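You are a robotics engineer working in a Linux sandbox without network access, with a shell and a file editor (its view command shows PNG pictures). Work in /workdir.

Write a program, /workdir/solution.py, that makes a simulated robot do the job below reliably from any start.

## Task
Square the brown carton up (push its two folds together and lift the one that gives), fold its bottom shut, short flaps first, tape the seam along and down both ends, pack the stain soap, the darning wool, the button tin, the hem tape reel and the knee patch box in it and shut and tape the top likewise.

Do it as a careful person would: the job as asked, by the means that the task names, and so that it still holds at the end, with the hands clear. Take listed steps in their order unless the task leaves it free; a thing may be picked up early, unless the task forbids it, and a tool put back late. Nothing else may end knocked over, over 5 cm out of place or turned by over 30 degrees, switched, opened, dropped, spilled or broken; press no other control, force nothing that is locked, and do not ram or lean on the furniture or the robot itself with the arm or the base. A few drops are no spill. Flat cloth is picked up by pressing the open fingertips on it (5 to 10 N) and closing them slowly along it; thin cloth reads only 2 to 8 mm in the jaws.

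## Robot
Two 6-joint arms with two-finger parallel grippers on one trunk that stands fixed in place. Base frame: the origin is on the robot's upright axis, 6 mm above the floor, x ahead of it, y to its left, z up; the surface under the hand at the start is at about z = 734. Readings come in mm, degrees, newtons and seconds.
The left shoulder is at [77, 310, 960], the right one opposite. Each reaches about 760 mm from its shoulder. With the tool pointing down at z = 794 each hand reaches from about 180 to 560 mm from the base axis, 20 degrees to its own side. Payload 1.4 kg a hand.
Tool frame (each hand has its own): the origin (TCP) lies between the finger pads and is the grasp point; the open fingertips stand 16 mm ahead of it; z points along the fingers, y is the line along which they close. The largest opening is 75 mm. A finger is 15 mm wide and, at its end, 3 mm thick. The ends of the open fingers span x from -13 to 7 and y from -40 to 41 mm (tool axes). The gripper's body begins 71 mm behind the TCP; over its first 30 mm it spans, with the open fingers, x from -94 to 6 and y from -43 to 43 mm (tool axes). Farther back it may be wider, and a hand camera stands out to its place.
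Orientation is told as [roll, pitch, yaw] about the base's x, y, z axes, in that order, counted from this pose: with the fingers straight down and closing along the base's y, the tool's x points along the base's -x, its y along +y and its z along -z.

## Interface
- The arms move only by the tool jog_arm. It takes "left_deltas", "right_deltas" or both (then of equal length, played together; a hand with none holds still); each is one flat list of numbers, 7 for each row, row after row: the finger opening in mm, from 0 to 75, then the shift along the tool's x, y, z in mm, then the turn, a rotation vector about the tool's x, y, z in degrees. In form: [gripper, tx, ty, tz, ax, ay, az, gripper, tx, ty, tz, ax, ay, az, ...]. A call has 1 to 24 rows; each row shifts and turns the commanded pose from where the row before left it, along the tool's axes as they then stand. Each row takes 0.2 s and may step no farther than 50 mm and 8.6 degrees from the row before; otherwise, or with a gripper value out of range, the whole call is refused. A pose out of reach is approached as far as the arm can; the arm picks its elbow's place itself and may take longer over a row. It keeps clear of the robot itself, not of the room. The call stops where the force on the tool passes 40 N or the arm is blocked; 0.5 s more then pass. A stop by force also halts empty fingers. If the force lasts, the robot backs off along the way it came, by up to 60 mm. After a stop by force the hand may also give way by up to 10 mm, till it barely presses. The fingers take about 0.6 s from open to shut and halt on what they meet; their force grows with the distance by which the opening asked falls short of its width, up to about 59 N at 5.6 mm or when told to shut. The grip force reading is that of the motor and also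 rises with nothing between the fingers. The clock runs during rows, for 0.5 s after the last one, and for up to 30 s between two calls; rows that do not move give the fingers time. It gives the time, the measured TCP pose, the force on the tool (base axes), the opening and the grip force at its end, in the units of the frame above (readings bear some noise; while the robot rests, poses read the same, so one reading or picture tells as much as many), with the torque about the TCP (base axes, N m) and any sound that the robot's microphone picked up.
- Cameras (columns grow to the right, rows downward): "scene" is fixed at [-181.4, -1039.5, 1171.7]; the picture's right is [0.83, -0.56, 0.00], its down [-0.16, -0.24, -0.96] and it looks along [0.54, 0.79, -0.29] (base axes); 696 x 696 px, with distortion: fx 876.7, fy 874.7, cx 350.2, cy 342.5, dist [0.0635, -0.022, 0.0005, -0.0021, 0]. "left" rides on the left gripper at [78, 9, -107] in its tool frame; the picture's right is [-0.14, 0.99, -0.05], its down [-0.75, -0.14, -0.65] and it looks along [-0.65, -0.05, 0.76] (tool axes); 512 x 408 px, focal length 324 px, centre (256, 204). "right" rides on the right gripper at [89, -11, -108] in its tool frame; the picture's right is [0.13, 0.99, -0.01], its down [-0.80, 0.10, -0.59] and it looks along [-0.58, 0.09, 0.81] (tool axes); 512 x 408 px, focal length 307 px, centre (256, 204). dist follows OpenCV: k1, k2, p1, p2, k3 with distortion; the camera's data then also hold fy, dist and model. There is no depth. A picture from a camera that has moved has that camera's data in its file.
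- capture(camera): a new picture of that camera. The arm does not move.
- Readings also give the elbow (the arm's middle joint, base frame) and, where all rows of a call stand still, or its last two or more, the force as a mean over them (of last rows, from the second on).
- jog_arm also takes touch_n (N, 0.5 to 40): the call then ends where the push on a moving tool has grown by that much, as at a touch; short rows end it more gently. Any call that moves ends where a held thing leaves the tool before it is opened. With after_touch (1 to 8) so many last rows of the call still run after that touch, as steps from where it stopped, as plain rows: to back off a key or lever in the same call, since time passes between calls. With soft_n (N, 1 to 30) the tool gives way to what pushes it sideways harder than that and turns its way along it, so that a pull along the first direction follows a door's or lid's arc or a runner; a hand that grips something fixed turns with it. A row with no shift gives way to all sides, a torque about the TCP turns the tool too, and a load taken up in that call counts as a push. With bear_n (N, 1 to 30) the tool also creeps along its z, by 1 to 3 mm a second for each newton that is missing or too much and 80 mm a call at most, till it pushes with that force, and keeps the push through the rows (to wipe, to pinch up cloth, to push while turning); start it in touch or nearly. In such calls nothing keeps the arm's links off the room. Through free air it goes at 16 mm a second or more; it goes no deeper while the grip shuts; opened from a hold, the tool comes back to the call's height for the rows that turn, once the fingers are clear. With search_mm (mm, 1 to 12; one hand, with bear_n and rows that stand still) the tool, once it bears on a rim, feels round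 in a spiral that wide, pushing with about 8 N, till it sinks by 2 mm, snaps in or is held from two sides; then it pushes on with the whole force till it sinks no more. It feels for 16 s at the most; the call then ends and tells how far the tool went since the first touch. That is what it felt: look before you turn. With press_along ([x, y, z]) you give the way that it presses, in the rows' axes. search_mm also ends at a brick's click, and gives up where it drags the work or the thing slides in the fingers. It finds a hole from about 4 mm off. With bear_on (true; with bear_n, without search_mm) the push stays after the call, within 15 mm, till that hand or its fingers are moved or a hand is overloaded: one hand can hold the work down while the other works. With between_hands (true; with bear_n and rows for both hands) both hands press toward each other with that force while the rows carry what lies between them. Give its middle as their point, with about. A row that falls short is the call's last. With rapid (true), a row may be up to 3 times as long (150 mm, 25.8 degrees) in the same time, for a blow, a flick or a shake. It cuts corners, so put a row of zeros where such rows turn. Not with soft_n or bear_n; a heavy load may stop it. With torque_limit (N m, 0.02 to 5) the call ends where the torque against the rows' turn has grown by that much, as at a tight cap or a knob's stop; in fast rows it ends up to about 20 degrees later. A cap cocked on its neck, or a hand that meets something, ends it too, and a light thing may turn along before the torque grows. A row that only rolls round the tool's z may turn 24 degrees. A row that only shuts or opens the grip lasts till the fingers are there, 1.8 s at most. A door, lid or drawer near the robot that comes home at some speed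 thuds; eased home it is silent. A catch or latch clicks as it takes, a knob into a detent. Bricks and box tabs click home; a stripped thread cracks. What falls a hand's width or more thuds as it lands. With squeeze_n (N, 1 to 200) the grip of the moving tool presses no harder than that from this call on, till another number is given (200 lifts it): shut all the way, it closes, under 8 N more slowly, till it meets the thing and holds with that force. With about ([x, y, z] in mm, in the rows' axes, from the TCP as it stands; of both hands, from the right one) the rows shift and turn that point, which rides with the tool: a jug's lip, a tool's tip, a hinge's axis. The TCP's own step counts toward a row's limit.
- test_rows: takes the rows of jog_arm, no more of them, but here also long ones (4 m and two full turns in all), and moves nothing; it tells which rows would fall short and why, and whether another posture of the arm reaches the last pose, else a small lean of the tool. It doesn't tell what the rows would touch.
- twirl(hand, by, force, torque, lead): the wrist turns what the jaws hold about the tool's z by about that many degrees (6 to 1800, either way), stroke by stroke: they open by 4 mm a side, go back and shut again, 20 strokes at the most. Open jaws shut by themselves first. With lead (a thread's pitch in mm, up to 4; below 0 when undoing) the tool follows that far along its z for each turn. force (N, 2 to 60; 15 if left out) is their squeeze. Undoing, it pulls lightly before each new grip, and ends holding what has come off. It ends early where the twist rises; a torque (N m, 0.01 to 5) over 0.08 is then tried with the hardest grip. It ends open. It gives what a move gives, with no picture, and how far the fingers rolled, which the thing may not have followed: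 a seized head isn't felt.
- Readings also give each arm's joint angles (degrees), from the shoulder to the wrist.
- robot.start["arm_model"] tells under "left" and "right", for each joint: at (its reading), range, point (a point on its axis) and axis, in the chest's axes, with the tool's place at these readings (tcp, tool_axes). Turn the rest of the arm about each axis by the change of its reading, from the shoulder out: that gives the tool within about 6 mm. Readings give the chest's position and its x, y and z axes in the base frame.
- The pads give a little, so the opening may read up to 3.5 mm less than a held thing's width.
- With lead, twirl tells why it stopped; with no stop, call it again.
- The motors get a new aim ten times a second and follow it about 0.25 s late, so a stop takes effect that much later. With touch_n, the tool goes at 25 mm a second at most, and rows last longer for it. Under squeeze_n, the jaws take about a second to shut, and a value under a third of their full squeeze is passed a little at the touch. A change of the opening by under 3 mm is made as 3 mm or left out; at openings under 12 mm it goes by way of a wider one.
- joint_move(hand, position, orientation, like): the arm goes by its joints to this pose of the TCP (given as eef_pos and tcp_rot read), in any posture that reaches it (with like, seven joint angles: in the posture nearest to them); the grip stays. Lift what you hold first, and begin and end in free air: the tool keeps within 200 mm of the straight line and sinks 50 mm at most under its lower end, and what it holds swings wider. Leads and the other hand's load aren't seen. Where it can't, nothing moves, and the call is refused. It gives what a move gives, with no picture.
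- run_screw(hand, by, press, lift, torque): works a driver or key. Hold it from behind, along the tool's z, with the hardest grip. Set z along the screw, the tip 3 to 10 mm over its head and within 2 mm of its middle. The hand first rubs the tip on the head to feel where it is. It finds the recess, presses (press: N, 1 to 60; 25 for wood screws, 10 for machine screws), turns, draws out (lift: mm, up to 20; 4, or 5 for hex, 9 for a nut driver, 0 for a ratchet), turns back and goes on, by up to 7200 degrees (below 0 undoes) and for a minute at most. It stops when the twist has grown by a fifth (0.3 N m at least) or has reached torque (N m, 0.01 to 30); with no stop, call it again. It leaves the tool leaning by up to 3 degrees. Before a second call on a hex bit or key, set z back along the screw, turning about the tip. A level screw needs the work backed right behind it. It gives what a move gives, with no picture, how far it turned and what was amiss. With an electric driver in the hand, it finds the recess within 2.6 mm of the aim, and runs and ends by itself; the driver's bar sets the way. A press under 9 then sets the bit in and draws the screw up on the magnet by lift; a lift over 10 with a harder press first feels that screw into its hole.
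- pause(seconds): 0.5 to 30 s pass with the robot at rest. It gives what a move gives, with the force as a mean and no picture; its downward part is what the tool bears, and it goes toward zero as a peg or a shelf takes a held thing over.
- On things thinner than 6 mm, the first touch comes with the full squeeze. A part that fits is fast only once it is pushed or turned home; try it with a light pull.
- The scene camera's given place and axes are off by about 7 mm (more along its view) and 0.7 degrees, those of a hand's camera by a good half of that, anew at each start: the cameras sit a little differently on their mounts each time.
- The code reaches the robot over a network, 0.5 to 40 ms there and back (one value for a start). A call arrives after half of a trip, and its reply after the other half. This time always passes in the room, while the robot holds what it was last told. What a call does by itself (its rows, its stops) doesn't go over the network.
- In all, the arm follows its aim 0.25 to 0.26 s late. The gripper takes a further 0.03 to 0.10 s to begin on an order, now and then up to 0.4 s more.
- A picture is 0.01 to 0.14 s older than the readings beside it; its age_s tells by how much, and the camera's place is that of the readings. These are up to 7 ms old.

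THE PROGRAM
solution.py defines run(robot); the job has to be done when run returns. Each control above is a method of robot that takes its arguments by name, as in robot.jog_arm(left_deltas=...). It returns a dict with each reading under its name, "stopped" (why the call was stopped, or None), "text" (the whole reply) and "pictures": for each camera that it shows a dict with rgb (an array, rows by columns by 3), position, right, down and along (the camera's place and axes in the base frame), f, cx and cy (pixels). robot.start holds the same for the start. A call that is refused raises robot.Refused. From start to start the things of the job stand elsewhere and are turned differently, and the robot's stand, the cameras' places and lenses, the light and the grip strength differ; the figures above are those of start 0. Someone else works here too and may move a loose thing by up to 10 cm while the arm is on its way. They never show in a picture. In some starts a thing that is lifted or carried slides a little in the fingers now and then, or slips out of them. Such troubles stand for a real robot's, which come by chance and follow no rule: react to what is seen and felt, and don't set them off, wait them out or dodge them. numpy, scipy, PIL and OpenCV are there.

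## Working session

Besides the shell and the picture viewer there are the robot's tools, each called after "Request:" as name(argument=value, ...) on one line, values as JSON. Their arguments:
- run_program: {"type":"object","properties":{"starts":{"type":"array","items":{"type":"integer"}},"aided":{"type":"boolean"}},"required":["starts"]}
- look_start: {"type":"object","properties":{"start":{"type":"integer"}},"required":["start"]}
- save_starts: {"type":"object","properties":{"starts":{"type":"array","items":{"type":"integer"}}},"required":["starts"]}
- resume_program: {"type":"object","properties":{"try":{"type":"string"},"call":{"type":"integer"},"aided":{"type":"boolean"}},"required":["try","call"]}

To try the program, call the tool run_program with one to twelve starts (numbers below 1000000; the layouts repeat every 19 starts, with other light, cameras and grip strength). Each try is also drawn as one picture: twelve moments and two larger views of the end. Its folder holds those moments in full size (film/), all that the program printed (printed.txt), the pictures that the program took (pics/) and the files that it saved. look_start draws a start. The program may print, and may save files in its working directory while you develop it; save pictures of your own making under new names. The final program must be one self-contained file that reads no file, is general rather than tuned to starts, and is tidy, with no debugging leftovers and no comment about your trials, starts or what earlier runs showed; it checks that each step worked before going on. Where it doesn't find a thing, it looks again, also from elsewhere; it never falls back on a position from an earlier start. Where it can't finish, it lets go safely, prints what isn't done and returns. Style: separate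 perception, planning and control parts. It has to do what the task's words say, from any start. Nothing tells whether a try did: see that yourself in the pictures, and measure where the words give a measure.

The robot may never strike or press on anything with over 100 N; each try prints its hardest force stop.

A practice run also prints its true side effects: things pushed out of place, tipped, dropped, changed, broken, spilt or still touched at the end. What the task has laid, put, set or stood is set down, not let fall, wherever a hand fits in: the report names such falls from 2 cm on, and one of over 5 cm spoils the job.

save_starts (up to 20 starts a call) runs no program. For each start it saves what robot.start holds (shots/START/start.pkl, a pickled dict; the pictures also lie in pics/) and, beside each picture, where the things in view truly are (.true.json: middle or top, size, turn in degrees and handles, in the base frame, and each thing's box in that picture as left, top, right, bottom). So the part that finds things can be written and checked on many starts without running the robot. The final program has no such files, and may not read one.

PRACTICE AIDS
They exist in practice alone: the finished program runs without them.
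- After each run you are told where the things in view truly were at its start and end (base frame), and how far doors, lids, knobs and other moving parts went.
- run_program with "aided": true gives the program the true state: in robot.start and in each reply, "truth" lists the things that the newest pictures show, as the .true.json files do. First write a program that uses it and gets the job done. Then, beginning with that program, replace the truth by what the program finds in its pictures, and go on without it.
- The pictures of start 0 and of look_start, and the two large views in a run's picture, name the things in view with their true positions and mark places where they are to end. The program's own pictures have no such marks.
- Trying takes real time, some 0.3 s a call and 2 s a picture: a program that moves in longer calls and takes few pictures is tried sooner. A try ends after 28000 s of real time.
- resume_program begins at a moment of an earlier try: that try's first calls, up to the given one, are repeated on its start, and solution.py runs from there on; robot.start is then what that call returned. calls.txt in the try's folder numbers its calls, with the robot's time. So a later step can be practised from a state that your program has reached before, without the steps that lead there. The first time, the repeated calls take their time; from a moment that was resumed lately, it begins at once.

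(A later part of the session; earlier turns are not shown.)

```bash
cd /workdir; cat src/55_plans.py src/50_paths.py
```

```text
# ============================================================== planning: looking

PARKED = {'left': vec(5, -20, 10, 70, 0, 0), 'right': vec(-25, -20, 10, 70, 0, 0)}
TABLE_AT_MOST = 770
WHOLE_FINGERS, BUT_TIPS, BUT_PADS = 20, 0, -30


def room(scene, hand, opening, keep=WHOLE_FINGERS, without=None):
    """Space of a hand at work, without the carton; keep tells how much of the fingers must stay clear."""
    balls = hand_balls(hand, opening)
    return Space(hand, balls[balls[:, 2] < keep], scene.floor, scene.blocks(without))


def settle(score, spread, start, what, at_least=-6, **search):
    x, best = best_of(score, spread, np.array(start, float), **search)
    if best < at_least:
        raise Trouble(f'no posture was found to {what}')
    return x


def pointing(azimuth, pitch, roll=0):
    return turn('z', azimuth) @ turn('y', 90 + pitch) @ turn('z', roll)


def unseen_space(hand):
    """What is safe before anything has been seen: well above the table and near the robot."""
    return Space(hand, hand_balls(hand, 75), TABLE_AT_MOST + 80, [Block(shift(900, 0, 900), vec(260, 900, 500))])


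def survey_postures(space, mount, start, count, seed):
    """Postures as unlike as can be from which the camera sees the table, in a short order."""
    hand = space.hand
    q = np.random.default_rng(seed).uniform((-55, -35, -50, -30, -60, -100), (55, 50, 45, 82, 60, 100), (12000, 6))
    camera = forward(hand, q) @ mount
    sight = axis(camera @ turn('x', -12), 'z')
    distance = (place(camera)[:, 2] - TABLE_AT_MOST) / np.maximum(-sight[:, 2], .01)
    seen = place(camera) + distance[:, None] * sight
    fit = ((distance < 480) & (sight[:, 2] < -.5) & (np.abs(seen[:, 0] - 530) < 140) & (place(camera)[:, 0] > 150)
           & (np.abs(seen[:, 1] - (0 if hand == 'left' else -230)) < (220 if hand == 'left' else 340)))
    q = q[fit]
    q = q[space.clearance(q) > 40]
    chosen = [q[0]]
    while len(chosen) < count:
        chosen.append(q[norm((q[:, None] - chosen) / q.std(0)).min(1).argmax()])
    ordered = [start]
    while chosen:
        ordered.append(chosen.pop(np.abs(chosen - ordered[-1]).sum(1).argmin()))
    return forward(hand, np.array(ordered[1:]))


def plan_look(space, mount, target, azimuth, elevation, distance, present):
    """Tool pose whose camera sees the target past the fingers from about that direction; the present one if it will do."""
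    def tool(x):
        sight = shift(target) @ pointing(180 + x[..., 0], x[..., 1], x[..., 2]) @ shift(0, 0, -x[..., 3])
        return sight @ turn('x', 14) @ inv(mount)

    def score(x):
        off = (x[:, [0, 1, 3]] - (azimuth, elevation, distance)) / (12 / cos(elevation), 8, distance / 12)
        return space.ease(tool(x), 20) - (off**2).sum(1) - np.abs(inverse(space.hand, tool(x))[:, 5]) / 30

    starts = [(azimuth, elevation, roll, distance) for roll in range(0, 360, 45)]
    best = tool(settle(score, (20, 10, 25, 30), starts, 'look', -25, rounds=6))
    facing = unit(apply(inv(present @ mount @ turn('x', -14)), target))[2] > cos(12)
    return present if facing and norm(place(present @ mount) - place(best @ mount)) < distance / 5 else best


def way_out(space, pose, direction, steps):
    """Poses, one after another, that draw the fingertips away in a direction, turning the hand as needed."""
    way = [pose]
    for step in steps:
        def moved(x, tip=apply(way[-1], TIP), step=step):
            return shift(tip + step * direction + x[..., :3]) @ spin(x[..., 3:]) @ shift(-tip) @ way[-1]

        def score(x):
            cost = .15 * norm(x[:, :3]) + .2 * norm(x[:, 3:]) + np.abs(x[:, :3] @ direction)
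            return space.ease(moved(x), 10) - cost

        way.append(moved(best_of(score, vec(1, 1, 1, .5, .5, .5) * step / 5, rounds=6, count=80)[0]))
    return np.array(way)


# ============================================================== planning: the carton

FORK, WIDE_FORK = 45, 70
LEDGE_CORNER = vec(5, -3, 16)
OUTER_TIP, INNER_TIP = TIP - Y * WIDE_FORK / 2, TIP + Y * (FORK / 2 + 1.5)
DOWN = frame(0 * Z, -Z, -Y)


def plan_ledge(scene):
    """The left fingertips beside the strip of the lower long flap that the upper layer leaves bare."""
    space = room(scene, 'left', 0, BUT_PADS).besides(scene.carton.blocks())

    def tool(x, y, z):
        return scene.carton.left_fold @ shift(124, y, z) @ pointing(*x.T) @ shift(-LEDGE_CORNER)

    def score(x):
        ease = space.least(tool(x, -140, 0), tool(x, -128, 4), enough=5)
        return ease - np.abs(x - (14, 42, 90)) @ (.08, .15, .3) - over(8, x[:, 0])

    x = settle(score, (10, 6, 5), (14, 42, 90), 'hold the flat carton down')
    return lambda y, z: tool(x, y, z)


def plan_lift(scene):
    """The right hand's outer finger as a ramp under the right fold, near the held flap."""
    space = room(scene, 'right', WIDE_FORK, BUT_PADS)

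    def tool(x, corner, out=0, up=0):
        at = shift(LENGTH + (WIDTH - 3) * cos(corner) + out, -100, 1.5 + (WIDTH - 3) * sin(corner) + up)
        return scene.carton.left_fold @ at @ turn('y', x[..., 0]) @ DOWN @ turn('y', x[..., 1]) @ shift(-OUTER_TIP)

    def score(x):
        return space.least(tool(x[:, None], vec(0, 20, 50), 16, 6), enough=8) - np.abs(x - (35, 0)) @ (.3, .2)

    x = settle(score, (10, 10), (35, 0), 'lift the fold')
    return lambda *where: tool(x, *where)


def plan_squaring(scene):
    """Both hands on the folds, as functions of the corner's angle; the carton slides into the open meanwhile."""
    carton, start = scene.carton, scene.carton.left_fold
    nearby = corners_of([block for name in (TRAY, *GOODS) for block in scene.things[name].blocks()])
    for slide in range(50, 131, 20):
        goal = shift(490, min(start[1, 3] - slide, -40), start[2, 3]) @ turn('z', -86)
        if block_distance(nearby, carton.lying(goal, 135).blocks()).min() > 40:
            break

    def fold(corner):
        return between(start, goal, np.interp(corner, (max(35, carton.corner + 6), max(90, carton.corner + 25)), (0, 1)))

    def left(x, corner, out=0, up=0):
        lean = np.maximum(x[..., 0], np.interp(corner, (45, 100), (12, 50)))
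        at = fold(corner) @ shift(-3 - out, 0, 1 + up)
        return at @ turn('y', -lean) @ DOWN @ turn('y', x[..., 1]) @ shift(-TIP)

    def right(x, corner, out=0, up=0):
        behind = (FORK + 1.5) / cos(20) - np.interp(corner, (0, 100, 135), (0, 3, 12))
        at = fold(corner) @ shift(LENGTH + WIDTH * cos(corner) + out - behind, 0, 2 * BOARD + WIDTH * sin(corner) + up)
        return at @ turn('y', 20) @ DOWN @ turn('y', x[..., 1]) @ shift(-INNER_TIP)

    def choose(hand, tool, opening, last):
        space = room(scene, hand, opening, BUT_PADS)
        corners = np.linspace(carton.corner, last, 6)
        x = settle(lambda x: space.least(tool(x[:, None], corners), tool(x, corners[0], 15))
                   - np.abs(x - (12, 0)) @ (.2, .1), (10, 20), (12, 0), 'push the folds together', rounds=5)
        return lambda *where: tool(x, *where)

    return choose('left', left, 0, 108), choose('right', right, FORK, 138), fold, carton.lying(goal, 82)


def plan_standing(scene):
    """Way in, and way of the right hand that stands the carton up by its upper long flap, over the far edge."""
    carton = scene.carton
    stood = scene.standing(carton, *scene.sideways)
    edge = shift(apply(inv(carton.pose) @ carton.flap(3, lower=True), (0, 0, FLAP)))
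    raised = np.arange(0, 91, 6.)
    course = between(level(carton.pose @ edge), level(stood.pose @ edge), np.interp(raised, (0, 60), (0, 1)))
    lift = shift(0, 0, np.interp(raised, (0, 10, 55, 63), (0, 14, 14, -2)))
    rolling = carton.moved(lift @ course @ turn('x', 90 - raised) @ inv(edge))
    space = room(scene, 'right', 20)

    def pinch(x, roll):
        return shift(x[..., 2], 0, 42) @ turn('y', 180 + x[..., 3]) @ turn('z', roll) @ shift(-TIP)

    def way(x, roll):
        bend = x[..., 0] + (x[..., 1] - x[..., 0]) * np.interp(raised, (0, 60, 90), (0, .42, 1))
        return rolling.flap(1, bend) @ pinch(x, roll)

    def score(x):
        cost = np.abs(x[:, :4] - (-15, 0, -10, 0)) @ (.15, .6, .2, .1)
        return space.least(way(x[:, None], 180 * (x[:, 4:] > 0))[:, ::3], enough=8) - cost + 8

    x = settle(score, (8, 5, 5, 10, 1), (-28, 8, -10, 0, 0), 'stand the carton up')
    poses = way(x, 180 * (x[4] > 0))
    astride = shift(apply(carton.flap(1), (x[2], 0, 58)) - place(poses[0])) @ poses[0]
    lying = room(scene, 'right', 60).besides(carton.blocks())
    return way_out(lying, astride, axis(carton.pose, 'z'), (25, 25))[::-1], poses, stood


PINCHED_TO, PRESSED_TO, TUCKED_TO = 57, 125, 149


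def fold_gap(angle):
    return np.interp(angle, (PINCHED_TO, PINCHED_TO + 1, PINCHED_TO + 20), (3, 15, 40))


def plan_fold(scene, k):
    """The right hand on a short flap, by the flap's angle: it pinches first, then presses with one finger."""
    carton = scene.carton
    pinched, pressed = np.linspace(carton.upper[k], PINCHED_TO, 3), np.linspace(PINCHED_TO + 8, PRESSED_TO, 5)
    shut, apart = (room(scene, 'right', opening, BUT_TIPS).besides(carton.blocks([k])) for opening in (4, 40))
    flap = replace(room(scene, 'right', 40, BUT_PADS), blocks=[carton.flap_block(k, pressed)])
    usual = np.r_[0, 0, -PINCHED_TO * axis(carton.flap(k), 'x'), 0]

    def tool(x, angle, out=0, turned_as=None):
        turned_as = angle if turned_as is None else turned_as + 0 * angle
        side = np.where(x[..., 5] > 0, 1, -1)
        axes = carton.flap(k, np.minimum(turned_as, PINCHED_TO)) @ turn('y', 180 + x[..., 1])
        axes = axes @ turn('z', 90 - 90 * side)
        axes = spin(x[..., 2:5] * np.interp(turned_as, (PINCHED_TO, 110), (0, 1))[..., None]) @ axes
        at = place(carton.flap(k, angle) @ shift(x[..., 0], 1.5, 58 + out))
        return shift(at - place(axes)) @ axes @ shift(-TIP) @ shift(0, -side * fold_gap(turned_as) / 2, 0)

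    def score(x):
        late = tool(x[:, None], pressed)
        ease = np.min([shut.least(tool(x[:, None], pinched)), apart.least(late, tool(x, pinched[0], 30)),
                       2 * flap.least(late)], 0)
        return ease - np.abs(x[:, :2]) @ (.02, .03) - over(np.abs(x[:, 0]), 45) - .02 * norm((x - usual)[:, 2:5])

    x = settle(score, (25, 25, 15, 15, 25, 1), usual, 'fold a short flap', rounds=9)
    return lambda *where, **more: tool(x, *where, **more)


def plan_tuck(scene, k, opening):
    """The right hand astride a short flap and its wall, by its height above the place where it squeezes them."""
    carton, half = scene.carton, (180 - TUCKED_TO) / 2
    space = room(scene, 'right', opening, BUT_TIPS)
    space = space.besides([part(j) for j in LONG for part in (carton.flap_block, carton.wall_block)])

    def tool(x, up):
        above = shift(up[..., None] * Z - np.interp(up, (0, 50), (0, 8))[..., None] * axis(carton.wall(k), 'y'))
        at = above @ carton.flap(k, 180 - half) @ shift(x[..., 0], 0, 58 * cos(half))
        return at @ turn('x', x[..., 2]) @ turn('y', x[..., 1]) @ turn('z', 180 * (x[..., 3] > 0)) @ shift(-TIP)

    def score(x):
        return space.least(tool(x[:, None], vec(0, 30, 80))) - np.abs(x[:, :2]).sum(1) * .02 - .03 * x[:, 2]**2

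    x = settle(score, (20, 20, 5, 1), (0, 0, 0, 0), 'crease a short flap', rounds=6)
    return lambda *up: tool(x, vec(*up))


def plan_slide(scene, x, y, yaw):
    """Way in, and way of the right hand that slides the standing carton by a long flap to a place and heading."""
    carton, start = scene.carton, place(scene.carton.pose)
    least = wrap(yaw - heading(carton.pose), 180)
    s = np.linspace(0, 1, 9)

    def option(k, by):
        space = room(scene, 'right', 40, BUT_TIPS).besides(carton.blocks([k]))
        course = shift(start + s[:, None] * (vec(x, y, start[2]) - start)) @ turn('z', by * s) @ shift(-start)

        def pinch(p, out=0):
            at = carton.flap(k, carton.upper[k] + p[..., 2]) @ shift(p[..., 0], 0, 50 + out)
            return at @ turn('y', 180 + p[..., 1]) @ turn('z', 180 * (p[..., 3] > 0)) @ shift(-TIP)

        def score(p):
            on_the_way = joint_room(inverse('right', course[::2] @ pinch(p[:, None], 35 * s[::2]**4))).min(1) - 3
            cost = np.abs(p[:, :2]).sum(1) * .03 + .02 * p[:, 2]**2 + over(np.abs(p[:, 0]), 70) + abs(by) / 40
            return np.minimum(space.least(pinch(p), pinch(p, 35)), on_the_way) - cost

        p, best = best_of(score, (30, 25, 4, 1), rounds=5)
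        return best, np.array([pinch(p, 35), pinch(p)]), course @ pinch(p), carton.moved(course[-1] @ carton.pose)

    turns = (least, least - 180 * np.sign(least)) if abs(least) > 60 else (least,)
    best, *plan = max((option(k, by) for k in LONG for by in turns), key=lambda found: found[0])
    if best < -10:
        raise Trouble('no posture was found to slide the carton')
    return plan


def side_flaps(carton):
    """The long flap on each hand's side."""
    return dict(zip(HANDS, sorted(LONG, key=lambda k: -carton.wall(k)[1, 3])))


def plan_long_flap(scene, hand):
    """Shut fingertips on the outside of this hand's long flap, by the flap's angle."""
    carton = scene.carton
    k, angles = side_flaps(carton)[hand], np.linspace(0, 90, 4)
    outward = axis(carton.wall(k), 'y')
    far_half = Block(frame(place(carton.pose) - 300 * outward, outward, Z), vec(900, 900, 300))
    space = room(scene, hand, 0, BUT_TIPS).besides([far_half, *carton.blocks([k])])
    flap = replace(space, blocks=[carton.flap_block(k, angles)])

    def tool(x, angle, off=0):
        at = shift(place(carton.flap(k, angle) @ shift(0, BOARD / 2 + 1 + off, 60)))
        return at @ spin(x[..., :3]) @ frame(0 * Z, -outward - Z, -Z) @ turn('z', x[..., 3]) @ shift(-TIP)

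    def score(x):
        poses = tool(x[:, None], angles)
        return np.minimum(space.least(poses, tool(x, 0, 25), enough=15), 1.5 * flap.least(poses)) - .03 * norm(x[:, :3])

    x = settle(score, (20, 20, 20, 60), (0, 0, 0, 0), 'fold a long flap')
    return lambda *where: tool(x, *where)


def plan_quarter_turn(scene, x, y, yaw, opening):
    """Poses of the carton as its top tips away by 90 degrees, and each hand's grip on its long walls."""
    carton = scene.carton
    leftward = axis(carton.wall(side_flaps(carton)['left']), 'y')
    start = frame(place(carton.pose), Z, np.cross(leftward, Z))
    s = np.r_[0, np.linspace(0, 1, 9), 1]
    course = between(start, shift(x, y, 0) @ turn('z', wrap(yaw, 180)), s) @ turn('y', 90 * s)
    poses = course @ inv(start) @ carton.pose
    lowest = corners_of(carton.moved(poses).blocks())[..., 2].min(1)
    poses = shift(0, 0, scene.floor - lowest + np.r_[0, [18] * 9, 0]) @ poses

    def grip(hand):
        space = room(scene, hand, opening, BUT_PADS)
        wall = inv(carton.pose) @ carton.wall(side_flaps(carton)[hand])

        def tool(p, off=0):
            at = wall @ shift(0, BOARD / 2 + off + 6 * np.abs(sin(p[..., 1])), -4) @ turn('x', 90)
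            return at @ turn('z', p[..., 0]) @ turn('y', p[..., 1]) @ shift(0, 0, -16)

        def score(p):
            ease = np.minimum(space.least(poses[::2] @ tool(p[:, None]), poses[::10] @ tool(p[:, None], 25)),
                              space.besides(carton.blocks()).least(carton.pose @ tool(p)))
            return ease - .05 * np.abs(p[:, 1]) - .3 * over(np.abs(p[:, 1]), 35)

        p = settle(score, (30, 15), list(product(range(0, 360, 60), (-30, 30))), 'turn the carton over', rounds=6)
        return lambda off=0: tool(p, off)

    return poses, {hand: grip(hand) for hand in HANDS}


# ============================================================== planning: taping

Pick = namedtuple('Pick', 'hand way grip opening')
GUN_GRIP, GUN_OPENING = shift(-50, HANDLE[1], -5) @ turn('y', 150), 55
OFF_END = LENGTH / 2 + BOARD + ROLLER_RADIUS

# The roller's course in the lid's frame: along, up, the gun's lean, the force on the carton and
# the direction in which tape is drawn, if it is. It goes round the corners in the air.
Roll = namedtuple('Roll', 'along up lean press draw', defaults=(None,))
READY = Roll(-142, -5, 24, 0)
UP_FAR_END = [Roll(-138, -38, 20, 0), Roll(-OFF_END, -38, 19, 1), Roll(-OFF_END, -38, 19, 5.5),
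              Roll(-OFF_END, -29, 19, 5.5, 90), Roll(-OFF_END, -20, 20, 5.5, 90), Roll(-OFF_END, -10, 21, 5, 90)]
ONTO_LID = [Roll(-OFF_END, 5, 23, 0, 90), Roll(-120, 22, 26, 0, 80), Roll(-108, 24, 28, 0, 45),
            Roll(-103, 12, 30, 2, 0), Roll(-100, 12, 30, 8, 0), Roll(-85, 12, 32, 9, 0), Roll(-70, 12, 34, 9, 0),
            Roll(-70, 12, 34, 9)]
ALONG_SEAM = [Roll(along, 12, 40 + along / 12, 9, 0) for along in (-55, -30, 0, 30, 60, 85, 100)]
DOWN_NEAR_END = [Roll(106, 12, 50, 6, 0), Roll(120, 12, 50, 0, 0), Roll(134, 4, 50, 0, -30), Roll(135, -8, 50, 0, -60),
                 Roll(OFF_END, -12, 50, 2, -90), Roll(OFF_END, -15, 50, 5.5, -90), Roll(OFF_END, -30, 49, 5.5, -90),
                 Roll(OFF_END, -42, 47, 5.5, -90)]
CUTTING = [Roll(OFF_END, up, lean, 5, -90) for up, lean in ((-46, 41), (-49, 34), (-52, 26), (-54, 18))]


def plan_gun_way(scene, tool):
    """The right hand's way up from the lying gun."""
    return way_out(room(scene, 'right', GUN_OPENING, BUT_PADS, GUN), tool, Z, (35, 45))


def plan_gun_pick(scene, gun):
    return Pick('right', plan_gun_way(scene, gun.pose @ GUN_GRIP), GUN_GRIP, GUN_OPENING)


def gun_at(lid, roll):
    return lid @ shift(roll.along, 0, roll.up) @ turn('y', roll.lean) @ frame(0 * Z, Y, -Z) @ shift(-ROLLER)


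def taping_ease(scene, lids):
    """For each lid, the least ease of the right arm and the gun on their way over it."""
    balls = np.r_[hand_balls('right', 20), Thing(GUN, inv(GUN_GRIP)).balls()]
    extremes = READY, UP_FAR_END[0], ONTO_LID[1], ALONG_SEAM[-1], DOWN_NEAR_END[3], *DOWN_NEAR_END[-2:], CUTTING[-1]
    return Space('right', balls, scene.floor, [scene.backdrop]).least(*(gun_at(lids, r) @ GUN_GRIP for r in extremes))


def plan_taping_place(scene):
    """Place and heading of the carton at which the gun gets all along the seam."""
    tray = scene.things[TRAY].blocks()

    def score(x):
        cartons = [scene.carton.moved(shift(x[:, 0], x[:, 1], scene.carton.pose[2, 3]) @ turn('z', x[:, 2] + astray))
                   for astray in (-2, 2)]
        foot = corners_of(cartons[0].blocks()[:4]) * (1 - Z) + scene.floor * Z
        ease = np.min([taping_ease(scene, carton.lid) for carton in cartons], 0)
        return ease - over(30, block_distance(foot, tray).min(1)) - over(np.abs(x[:, 1] + 165), 30) * .1

    return settle(score, (20, 20, 5), (475, scene.upturned[1], 175), 'tape the carton', -15)


def plan_straddle(scene, gun):
    """The left hand with a fingertip on each long flap, and its opening, by the flaps' angle."""
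    carton = scene.carton
    angles = np.linspace(min(carton.upper[1], carton.upper[3]), 90, 3)
    space = room(scene, 'left', 40, BUT_PADS)
    space = space.besides(carton.blocks(range(4)) + [carton.flap_block(k, angles) for k in LONG] + gun.blocks())

    def tool(x, angle, up=0):
        height = 67 * cos(angle) + BOARD / 2 * (sin(angle) - 1) + up
        return carton.lid @ shift(0, 0, height) @ pointing(180 + x[..., 0], x[..., 1]) @ shift(-TIP)

    x = settle(lambda x: space.least(tool(x[:, None], angles), enough=15) - .15 * np.abs(x[:, 0]),
               (10, 10), (-30, 35), 'hold the long flaps down', rounds=6)

    def opening(angle):
        return np.minimum((WIDTH + BOARD * (1 + cos(angle)) - 134 * sin(angle)) / cos(x[0]), 75)

    return lambda *where: tool(x, *where), opening


def beside_seam(lid):
    """The left fingertips on the lid, clear of the passing gun."""
    return lid @ shift(-40, -58, 0) @ pointing(125, 40) @ shift(-TIP)


# ============================================================== planning: the goods

# Places on the carton's floor, along it and across it.
SLOTS = {'stain soap': (50, -31), 'darning wool': (-50, -31),
         'hem tape reel': (78, 31), 'knee patch box': (5, 31), 'button tin': (-72, 31)}


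def grip_on(thing, tilt):
    """The tool in a thing's frame, tilted about the line along which it closes."""
    return shift(0, 0, abs(thing.half[2] - 14)) @ turn('y', 180 + tilt) @ shift(2, 0, -9)


def grip_opening(thing, spare):
    return min(thing.width + spare, 75)


def resting(thing, lean, tip):
    """A thing's pose, counted from its place at rest, when it stands tilted on an edge."""
    return shift(0, 0, thing.half[1] * np.abs(sin(lean)) + thing.half[0] * np.abs(sin(tip))) @ spin(vec(lean, tip, 0))


def plan_pick(scene, hand, thing, tilt=None):
    """How a hand takes a thing, with that tilt if one is given; None if it cannot."""
    space = room(scene, hand, grip_opening(thing, 18), without=thing.name).besides(scene.carton.blocks())
    space.floor -= 10
    space.blocks = [block for block in space.blocks if block.paint != 'wood']

    def grip(x):
        spun = x[..., 2] if SHAPES[thing.name][0].drum else 180 * np.round(x[..., 2] / 180)
        return turn('z', spun), grip_on(thing, x[..., 0] if tilt is None else tilt + 0 * x[..., 0])

    def tool(x):
        spun, held = grip(x)
        return thing.pose @ spun @ turn('x', x[..., 1]) @ held

    def score(x):
        cost = np.abs(x[:, :2]) @ (.03, .25) + over(np.abs(x[:, :2]), (35, 15)).sum(1)
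        return space.least(tool(x), shift(0, 0, 30) @ tool(x), enough=8) - cost

    x, best = best_of(score, (15, 6, 120))
    if best < -3:
        return None
    return Pick(hand, way_out(space, tool(x), Z, (35, 40)), grip(x)[1], grip_opening(thing, 18))


def stowing_tilt(thing):
    """The tilt of the grip at which the hand fits in the carton over a thing's place."""
    return 3 - abs(SLOTS[thing.name][0]) / 2


def plan_stowing(scene, held):
    """The right hand's way from the held thing's place in the carton up into the open."""
    carton, (along, across) = scene.carton, SLOTS[held.name]
    slot = carton.pose @ shift(along, across, 6 - HEIGHT / 2 + held.half[2]) @ turn('z', 180 * (along < 0))
    shaft = [Block(block.pose @ shift(0, 60, 0), block.half + (0, 60, 0))
             for k in range(4) for block in (carton.wall_block(k), carton.flap_block(k))]
    space = replace(room(scene, 'right', held.width, BUT_TIPS), blocks=shaft)

    def tool(x):
        return slot @ resting(held, x[..., 0], x[..., 1]) @ inv(held.pose)

    def score(x):
        return space.least(tool(x), enough=10) - .1 * np.abs(x).sum(1) - over(np.abs(x), 10).sum(1)

    x = settle(score, (6, 3), (0, 0), f'put the {held.name} in the carton', rounds=5)
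    return way_out(space, tool(x), Z, (25, 25, 30, 40, 40, 40))


def plan_handing_on(scene, thing, pick, tilt):
    """A free place, on the tray or the table, where the left hand can leave a thing for the right one."""
    tray = scene.things[TRAY]
    others = [block for block in scene.blocks(thing.name) if block.paint != 'wood'] + scene.carton.blocks()
    left, right = (Space(hand, hand_balls(hand, grip_opening(thing, 18)), scene.floor - 10, others) for hand in HANDS)

    def spot(x):
        flat = shift(x[..., 0], x[..., 1], 0) @ turn('z', x[..., 2])
        outside = (np.abs(apply(inv(tray.pose) @ flat, CORNERS * thing.half)[..., :2]) - tray.half[:2]).max(-1)
        on_tray = outside.max(-1) < 0
        margin = np.where(on_tray, 8 - outside.max(-1), outside.min(-1))
        return shift(0, 0, scene.floor + on_tray * 2 * tray.half[2] + thing.half[2]) @ flat, margin

    def giving(x):
        return spot(x)[0] @ resting(thing, x[..., 3], x[..., 4]) @ pick.grip

    def score(x):
        there, margin = spot(x)
        taking = [right.least(there @ turn('z', spun) @ grip_on(thing, tilt), enough=10) for spun in (0, 180)]
        free = block_distance(apply(there, CORNERS * thing.half), others).min(1) - 8
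        ease = np.min([left.least(giving(x)), np.max(taking, 0), margin, free], 0)
        return ease - over(350, x[:, 0]) - np.abs(x[:, 3:]).sum(1) * .3

    x = settle(score, (60, 90, 120, 4, 4), (390, -20, 0, 0, 0), f'hand the {thing.name} on', -2, count=300)
    return way_out(left, giving(x), Z, (35, 40))
# ============================================================== planning: free paths

@dataclass
class Space:
    """What one arm has to keep clear of."""
    hand: str
    carried: np.ndarray
    floor: float
    blocks: list
    other: tuple = None

    def besides(self, blocks):
        return replace(self, blocks=self.blocks + blocks)

    def clearance(self, q):
        centres, radii = arm_balls(self.hand, q, self.carried)
        gap = np.minimum(centres[..., 2] - self.floor, block_distance(centres, BODY + self.blocks))
        if self.other is not None:
            there, size = self.other
            squares = (centres**2).sum(-1)[..., None] + (there**2).sum(-1)[..., None, :]
            apart = np.sqrt(np.abs(squares - 2 * centres @ np.swapaxes(there, -1, -2))) - size
            gap = np.minimum(gap, apart.min(-1) - 15)
        wrist_ahead = 264 * sin(q[..., 1]) + 252 * cos(q[..., 1] + q[..., 2] - 14) + 74 * cos(q[..., 1:4].sum(-1))
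        return np.minimum((gap - radii).min(-1), wrist_ahead - 40)

    def ease(self, tools, enough=15):
        """The lesser of the joints' room (degrees) and the clearance (mm) at each tool pose."""
        q = inverse(self.hand, tools)
        return np.minimum(np.minimum(joint_room(q) - 3, self.clearance(q)), enough)

    def least(self, *tools, enough=12):
        """For each trial, along the first axis, the least ease of all its poses."""
        return np.min([self.ease(poses, enough).reshape(len(poses), -1).min(1) for poses in tools], 0)


def free_path(space, start, goal, wanted=25):
    """Joint angles at the corners of a clear path, by two growing trees."""
    reach = vec(8, 8, 7, 5, 4, 3)
    ends = space.clearance(np.array([start, goal])) - 2

    def clear(a, b):
        q = np.linspace(a, b, int(norm((b - a) * reach) / 10) + 2)
        need = np.minimum(ends[0] + .12 * norm((q - start) * reach), ends[1] + .12 * norm((q - goal) * reach))
        return (space.clearance(q) >= np.minimum(need, wanted)).all()

    def straighten(path):
        kept, k = [path[0]], 0
        while k < len(path) - 1:
            k = next((j for j in range(len(path) - 1, k + 1, -1) if clear(path[k], path[j])), k + 1)
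            kept.append(path[k])
        return kept

    if clear(start, goal):
        return [start, goal]
    rng = np.random.default_rng(0)
    trees = ([[start]], [[goal]])
    for k in range(1500):
        target = start + rng.random() * (goal - start) + rng.normal(size=6) * min(8 + k / 4, 45)
        target = np.clip(target, LOWEST + 6, HIGHEST - 6)
        branch = min(trees[k % 2], key=lambda b: norm((b[-1] - target) * reach))
        step = target - branch[-1]
        new = branch[-1] + step * min(1, rng.uniform(40, 200) / norm(step * reach))
        if not clear(branch[-1], new):
            continue
        trees[k % 2].append(branch + [new])
        facing = min(trees[1 - k % 2], key=lambda b: norm((b[-1] - new) * reach))
        if clear(new, facing[-1]):
            path = straighten(branch + [new] + facing[::-1])
            path = [q for a, b in zip(path, path[1:]) for q in np.linspace(a, b, 4, endpoint=False)] + path[-1:]
            return straighten(path[::-1])[::1 if k % 2 else -1]
    raise Trouble(f'the {space.hand} arm has no clear way')
```

```bash
cd /workdir; cat src/70_control.py src/82_things.py src/30_cameras.py
```

```text
# ============================================================== control: arms

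def told_pose(picture):
    return frame(picture['position'], picture['along'], picture['right'])


class Arm:
    """One soft arm: its calibration, where it is meant to be and what was last commanded."""

    def __init__(self, hand, reading):
        self.hand = hand
        self.zero = np.zeros(6)
        self.opening = 75.0
        self.push = np.zeros(3)         # force that the tool is to exert at its working point
        self.point = TIP
        self.held = None                # the thing that it carries, in the tool frame
        self.weight = 0.0
        self.pinching = False
        self.note(reading)
        self.command = self.read_pose
        self.slack = np.zeros(6)
        self.aim = self.pose
        self.told_mount = self.mount = inv(self.read_pose) @ told_pose(reading['pictures'][hand])

    def note(self, reading):
        side = 1 if self.hand == 'right' else -1
        q = reading[f'{self.hand}_joint angles']
        self.read = vec(side * q[0], q[1], q[3] - 90, q[4], side * (90 - q[5]), side * q[6])
        roll, pitch, yaw = reading[f'{self.hand}_tcp_rot']
        self.read_pose = (shift(reading[f'{self.hand}_eef_pos']) @ turn('z', yaw) @ turn('y', pitch)
                          @ turn('x', roll) @ turn('y', 180))
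        self.gap = reading[f'{self.hand}_opening']

    @property
    def lag(self):
        return inverse(self.hand, self.command) - self.read

    @property
    def joints(self):
        return true_joints(self.hand, self.read, self.lag, self.zero)

    @property
    def pose(self):
        return forward(self.hand, self.joints)

    @property
    def force(self):
        """Force exerted at the working point, from the joints' lag."""
        poses = chain(self.hand, self.read)
        per_newton = levers(poses, apply(poses[6], self.point)) / (STIFFNESS * FRICTION)[:, None]
        return np.linalg.lstsq(per_newton, (self.lag - self.slack) / FRICTION, rcond=None)[0]

    @property
    def tip(self):
        return apply(self.pose, self.point)

    @property
    def miss(self):
        """What the working point lacks of its aim."""
        return apply(self.aim, self.point) - self.tip

    def spring(self, way):
        """The force that moves the working point this way against the arm's softness."""
        lever = levers(chain(self.hand, self.joints), self.tip)
        return np.linalg.solve(lever.T @ (lever * np.radians(1000) / STIFFNESS[:, None]), way)

    def balls(self, opening):
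        own = hand_balls(self.hand, opening)
        return own if self.held is None else np.r_[own, self.held.balls()]

    def correct(self, errors):
        self.zero, self.mount = self.zero + errors[:6], remount(self.mount, errors)
        self.aim = forward(self.hand, inverse(self.hand, self.aim) + errors[:6])

    def row(self, aim, opening, push):
        """The row that brings the tool to aim, leading it by friction, load and the wanted push."""
        q = inverse(self.hand, aim)
        self.slack = np.clip(self.slack + 3 * (q - inverse(self.hand, self.aim)), -FRICTION, FRICTION)
        poses = chain(self.hand, q)
        torque = levers(poses, apply(aim, self.point)) @ push
        if self.held is not None:
            torque += levers(poses, place(aim @ self.held.pose)) @ Z * self.weight
        lead = self.slack + torque / STIFFNESS
        motors = 2 * q - true_joints(self.hand, q, lead, self.zero) + lead
        command = forward(self.hand, np.clip(motors, LOWEST + .5, HIGHEST - .5))
        step = inv(self.command) @ command
        step = between(np.eye(4), step, 1 / max(1, norm(place(step)) / 49, norm(rotvec_of(step)) / 8.4))
        self.aim, self.opening, self.push, self.command = aim, opening, push, self.command @ step
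        return [float(x) for x in (opening, *place(step), *rotvec_of(step))]

    def restart_aim(self):
        """Take the place where the tool is for its aim."""
        self.aim, self.push = self.pose, at_most(self.force, 10)

    def restart(self):
        """After a stop the robot counts rows from where the arm stands."""
        self.command, self.slack, self.push = self.read_pose, np.zeros(6), np.zeros(3)
        self.aim = self.pose


Move = namedtuple('Move', 'poses opening push', defaults=(None, None, None))


class Motion:
    """Plays tool paths on the robot."""

    def __init__(self, robot):
        self.robot = robot
        self.arms = {hand: Arm(hand, robot.start) for hand in HANDS}
        self.heard = ''

    def note(self, reply):
        self.heard += reply['text'].partition('heard')[2]
        for arm in self.arms.values():
            arm.note(reply)

    def wait(self, seconds):
        self.note(self.robot.pause(seconds=seconds))

    def play(self, moves, pace=10, rows=1, rest=0, **options):
        """Lead each hand through its Move's poses, pace mm a row, in at least so many rows a stretch."""
        tracks = {}
        stretches = max(1 if m.poses is None else len(np.reshape(m.poses, (-1, 4, 4))) for m in moves.values())
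        for hand, move in moves.items():
            arm = self.arms[hand]
            now = (arm.aim, arm.opening, arm.push)
            tracks[hand] = [np.concatenate([[old], np.broadcast_to(old if new is None else new, (stretches, *np.shape(old)))])
                            for old, new in zip(now, move)]
        steps = []
        for k in range(stretches):
            changes = [inv(poses[k]) @ poses[k + 1] for poses, _, _ in tracks.values()]
            count = int(np.ceil(max(rows, *(max(norm(place(c)) / pace, norm(rotvec_of(c)) / min(pace / 3, 5.5))
                                            for c in changes))))
            for s in np.arange(1, count + 1) / count:
                steps.append({hand: (between(poses[k], poses[k + 1], s), (1 - s) * gaps[k] + s * gaps[k + 1],
                                     (1 - s) * pushes[k] + s * pushes[k + 1])
                              for hand, (poses, gaps, pushes) in tracks.items()})
        for hand in moves:
            if joint_room(inverse(hand, np.array([step[hand][0] for step in steps]))).min() < -2:
                raise Trouble(f'the {hand} arm cannot reach')
        steps += steps[-1:] * rest
        for first in range(0, len(steps), 24):
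            reply = self.robot.jog_arm(**options, **{
                f'{hand}_deltas': [x for step in steps[first:first + 24] for x in self.arms[hand].row(*step[hand])]
                for hand in moves})
            self.note(reply)
            if reply['stopped'] or 'out of reach' in reply['text']:
                for hand in moves:
                    self.arms[hand].restart()
                raise Trouble(f"a move was cut short ({reply['stopped'] or 'out of reach'})")

    def move(self, hand, poses=None, opening=None, push=None, **timing):
        self.play({hand: Move(poses, opening, push)}, **timing)

    def other_arm(self, hand):
        other = self.arms[OTHER[hand]]
        return arm_balls(other.hand, other.joints, other.balls(other.gap))

    def view(self, hand):
        arm = self.arms[hand]
        picture = self.robot.capture(camera=hand)['pictures'][hand]
        read = inverse(hand, told_pose(picture) @ inv(arm.told_mount))
        return View(hand, np.uint8(picture['rgb']), picture['f'], vec(picture['cx'], picture['cy']) - .5,
                    true_joints(hand, read, arm.lag, arm.zero), arm.mount, arm.gap, self.other_arm(hand))

    def travel(self, space, goal, opening=None, pace=32):
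        """Go through free air to a tool pose."""
        hand = space.hand
        corners = free_path(space, inverse(hand, self.arms[hand].aim), inverse(hand, goal))
        way = []
        for a, b in zip(corners, corners[1:]):
            fine = forward(hand, np.linspace(a, b, 11))
            changes = inv(fine[:-1]) @ fine[1:]
            count = int(10.5 * max(norm(place(changes)).max(), 6 * norm(rotvec_of(changes)).max()) / pace) + 4
            speed = np.minimum(np.minimum(np.arange(count), np.arange(count)[::-1]) + 1, 4)
            way += [a + s * (b - a) for s in np.cumsum(speed) / speed.sum()]
        self.move(hand, forward(hand, np.array(way)), opening, pace=40, rest=1)
# ============================================================== control: taking and laying down

def locate(bench, name):
    """Find a thing anew; the cameras go to other places till one of them shows it."""
    thing, views = bench.scene.things[name], []
    nearer = 'left' if thing.pose[1, 3] > -100 else 'right'
    bearing = atan2(*(SHOULDER[nearer] - place(thing.pose))[1::-1])
    for hand, turned, elevation, distance in ((nearer, 0, 65, 300), (nearer, 40, 55, 380), (nearer, -40, 55, 380)):
        views.append(bench.look(hand, place(thing.pose), bearing + turned, elevation, distance))
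        found = find_thing(views, bench.scene, thing)
        if found:
            bench.scene.things[name] = found
            return found
    raise Trouble(f'the {name} was not found')


def take(bench, thing, pick):
    arm = bench.arms[pick.hand]
    bench.make_room(arm.hand, pick.way)
    bench.go(arm.hand, pick.way[-1], pick.opening)
    if not still_there([bench.view(arm.hand)], bench.scene, thing):
        raise Moved(f'the {thing.name} has moved')
    bench.move(arm.hand, pick.way[-2::-1], pace=8, rest=1)
    bench.move(arm.hand, push=at_most(arm.spring(arm.miss), 3), rows=2)
    if norm(arm.miss) > 10:
        raise Trouble(f'the fingers did not get round the {thing.name}')
    bench.move(arm.hand, opening=0, push=0 * Z, rows=4, rest=4, squeeze_n=thing.squeeze)
    if abs(arm.gap - thing.width) > 7:
        bench.move(arm.hand, opening=pick.opening, rows=3)
        raise Trouble(f'the fingers missed the {thing.name}')
    arm.held = thing.moved(shift(place(inv(arm.pose) @ arm.aim) * (1 - Y)) @ inv(pick.grip))
    for share in (.5, 1):
        arm.weight = share * thing.weight
        bench.move(arm.hand, between(*pick.way[:2], share / 4), rows=2)
    bench.move(arm.hand, pick.way[1:])
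    if abs(arm.gap - thing.width) > 7:
        raise Trouble(f'the {thing.name} slipped out')


def see_in_hand(bench, arm, views):
    """Correct how the held thing sits in the fingers."""
    found = find_held(views, bench.scene, arm.held.moved(arm.pose @ arm.held.pose))
    if found:
        arm.held = found.moved(inv(arm.pose) @ found.pose)


def lay_down(bench, arm, way, opening):
    """Follow the way backward till the held thing bears on what lies under it, let go and come out again."""
    bench.make_room(arm.hand, way)
    bench.go(arm.hand, way[-1])
    bench.move(arm.hand, way[-2:0:-1], pace=8)
    steady = at_most(arm.spring(arm.miss * (1 - Z)), 2) * (1 - Z)
    bench.move(arm.hand, way[0], push=steady, pace=5)
    arm.weight = 0
    bench.move(arm.hand, push=steady - 3.5 * Z, rows=3, rest=1)
    if norm(arm.miss) > 15:
        arm.weight = arm.held.weight
        bench.move(arm.hand, way[1:], push=0 * Z)
        raise Trouble(f'the {arm.held.name} met something on its way down')
    bench.scene.things[arm.held.name] = arm.held.moved(level(arm.pose @ arm.held.pose))
    bench.move(arm.hand, shift(-arm.miss * Z) @ way[0], push=steady, rows=2)
    arm.held = None
    bench.move(arm.hand, opening=opening, rows=1, rest=4)
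    bench.move(arm.hand, way[1:], push=0 * Z, pace=8)


# ============================================================== control: taping

def roll_along(bench, lid, course, bias):
    """Lead the gun's roller along a course; the bias makes up for what drags it off its way."""
    right, axes = bench.right, lid[:3, :3]
    for roll in course:
        outward = Z if roll.up > 5 else X * np.sign(roll.along)
        drawing = 0 if roll.draw is None else 2.3 * vec(cos(roll.draw), 0, sin(roll.draw))
        bench.move('right', gun_at(lid, roll) @ inv(right.held.pose), push=axes @ (drawing - roll.press * outward) + bias,
                   pace=5, rows=2)
        miss = axes.T @ right.miss
        if roll.press:
            miss -= outward * (miss @ outward)
        bias = at_most(.85 * bias + .6 * right.spring(axes @ miss), 3)
    return bias


def hold_the_long_flaps(bench, gun):
    carton = bench.scene.carton
    tool, opening = plan_straddle(bench.scene, gun)
    angles = np.linspace(min(carton.upper[1], carton.upper[3]), 90, 6)
    shut = carton.folded(range(4), 90)
    bench.approach(shut, left=(tool(angles[0], 25), min(opening(angles[0]) + 15, 75)))
    bench.move('left', tool(angles[0]), pace=6)
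    bench.move('left', tool(angles[1:]), opening(angles[1:]), fading(-Z, 3, 6, 9, 12, 14), pace=4, rows=3)
    bench.move('left', push=-19 * Z, rows=3)
    if bench.left.miss[2] < -10:
        raise Trouble('the long flaps do not lie flat')
    bench.scene.carton, bench.scene.doubts = shut, []


def draw_the_tape(bench):
    """Up the far end, along the seam and down the near end, while the left hand holds the flaps."""
    scene, left, right = bench.scene, bench.left, bench.right
    lid = scene.carton.lid
    hold_the_long_flaps(bench, right.held.moved(gun_at(lid, ONTO_LID[-1])))
    bench.go('right', gun_at(lid, READY) @ inv(right.held.pose))
    see_in_hand(bench, right, [bench.view(hand) for hand in HANDS])
    right.point = apply(right.held.pose, ROLLER)
    bias = roll_along(bench, lid, UP_FAR_END + ONTO_LID, 0 * Z)
    bench.move('left', shift(20 * Z) @ left.aim, push=0 * Z, rows=4)
    bench.move('left', shift(25 * Z) @ beside_seam(lid), 0)
    bench.move('left', beside_seam(lid), pace=5)
    bench.move('left', push=-19 * Z, rows=4)
    bench.heard = ''
    roll_along(bench, lid, ALONG_SEAM + DOWN_NEAR_END + CUTTING, bias)
    roll_along(bench, lid, [CUTTING[-1]._replace(along=150, press=0, draw=None)], 0 * Z)
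    bench.move('left', shift(40 * Z) @ left.aim, push=0 * Z)


def tape_the_seam(bench):
    """Take the gun, tape, and lay the gun back at its place."""
    scene, right = bench.scene, bench.right
    if not right.held:
        gun = locate(bench, GUN)
        take(bench, gun, plan_gun_pick(scene, gun))
    try:
        draw_the_tape(bench)
    except Trouble:
        bench.back_off()
        raise
    finally:
        if right.held:
            right.point = TIP
            lay_down(bench, right, plan_gun_way(scene, scene.gun_place @ inv(right.held.pose)), GUN_OPENING)


# ============================================================== control: packing

def pack(bench, name):
    """Put one of the goods in the carton; the left hand passes it on if the right one cannot reach it."""
    scene, left, right = bench.scene, bench.left, bench.right
    if not right.held:
        thing = locate(bench, name)
        if scene.holds(thing):
            return
        tilt = stowing_tilt(thing)
        pick = plan_pick(scene, 'right', thing, tilt)
        if pick is None:
            pick = plan_pick(scene, 'left', thing)
            if pick is None:
                raise Trouble(f'the {name} is out of reach')
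            way = plan_handing_on(scene, thing, pick, tilt)
            take(bench, thing, pick)
            lay_down(bench, left, way, pick.opening)
            return
        take(bench, thing, pick)
    see_in_hand(bench, right, [bench.view('right')])
    lay_down(bench, right, plan_stowing(scene, right.held), grip_opening(right.held, 8))
# ============================================================== perception: cameras

@dataclass(eq=False)
class View:
    """A hand camera's picture, with the arm as it stood."""
    hand: str
    rgb: np.ndarray
    focal: float
    centre: np.ndarray
    joints: np.ndarray
    mount: np.ndarray
    opening: float
    other: tuple

    @cached_property
    def pose(self):
        return forward(self.hand, self.joints) @ self.mount

    def project(self, points):
        """Columns and rows of points in the picture."""
        own = (points - place(self.pose)) @ self.pose[:3, :3]
        return self.centre + self.focal * own[..., :2] / np.maximum(own[..., 2:], 1)

    def rays(self, pixels):
        return unit(np.c_[(pixels - self.centre) / self.focal, np.ones(len(pixels))])

    def corrected(self, errors):
        return replace(self, joints=self.joints + errors[..., :6], mount=remount(self.mount, errors))


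def remount(mount, errors):
    """An arm's errors are six joint zeros, then the shift and turn of its camera."""
    return shift(errors[..., 6:9]) @ mount @ spin(errors[..., 9:])


def shared_rays(views):
    """For each feature found in two pictures: both pictures' numbers and its ray in each."""
    sift = cv2.SIFT_create(nfeatures=700, contrastThreshold=.015)
    greys = [cv2.cvtColor(view.rgb, cv2.COLOR_RGB2GRAY) for view in views]
    masks = {}
    for hand in HANDS:
        usual = np.percentile([grey for grey, view in zip(greys, views) if view.hand == hand], 70, axis=0)
        masks[hand] = cv2.erode(np.uint8(usual > .55 * np.percentile(usual, 70)), np.ones((9, 9)))
    found, pairs = [], []
    for i, (view, grey) in enumerate(zip(views, greys)):
        spots, looks = sift.detectAndCompute(grey, masks[view.hand])
        if len(spots) < 5:
            continue
        rays = view.rays(np.array([spot.pt for spot in spots]) - .25)
        looks = np.sqrt(looks / looks.sum(1, keepdims=True))
        for j, their_rays, their_looks in found:
            unlike = 1 - looks @ their_looks.T
            nearest, ranked = unlike.argmin(1), np.partition(unlike, 1, axis=1)
            sure = (ranked[:, 0] < .6 * ranked[:, 1]) & (unlike.argmin(0)[nearest] == np.arange(len(rays)))
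            pairs += [(i, j, a, b) for a, b in zip(rays[sure], their_rays[nearest[sure]])]
        found.append((i, rays, looks))
    return pairs


def calibrate(views):
    """Each arm's errors, such that the rays to the same feature meet; None if the pictures do not tell."""
    pairs = shared_rays(views)
    if len(pairs) < 200:
        return None
    first, second, first_rays, second_rays = map(np.array, zip(*pairs))

    def misses(errors):
        poses = np.array([view.corrected(errors[HANDS.index(view.hand)]).pose for view in views])
        a = np.einsum('nij,nj->ni', poses[first, :3, :3], first_rays)
        b = np.einsum('nij,nj->ni', poses[second, :3, :3], second_rays)
        base = place(poses)[second] - place(poses)[first]
        across = np.cross(base, a)
        return views[0].focal * (across * b).sum(1) / np.hypot(norm(across), norm(np.cross(base, b)))

    usual = np.tile([1.5] * 6 + [3] * 3 + [.3] * 3, 2)
    errors = np.zeros((2, 12))
    for scale in (30, 20, 15, 10, 7, 5, 4, 3, 3, 2, 2, 2, 1.5, 1.5, 1, 1):
        miss = misses(errors)
        slopes = np.array([misses(errors + 1e-4 * step) - miss for step in np.eye(24).reshape(24, 2, 12)]) / 1e-4
        weighted = slopes * (2 / scale / (1 + (miss / scale)**2))**2
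        errors -= np.linalg.solve(weighted @ slopes.T + np.diag(usual**-2),
                                  weighted @ miss + errors.ravel() / usual**2).reshape(2, 12)
    return dict(zip(HANDS, errors)) if (np.abs(misses(errors)) < 1).mean() > .3 else None
```

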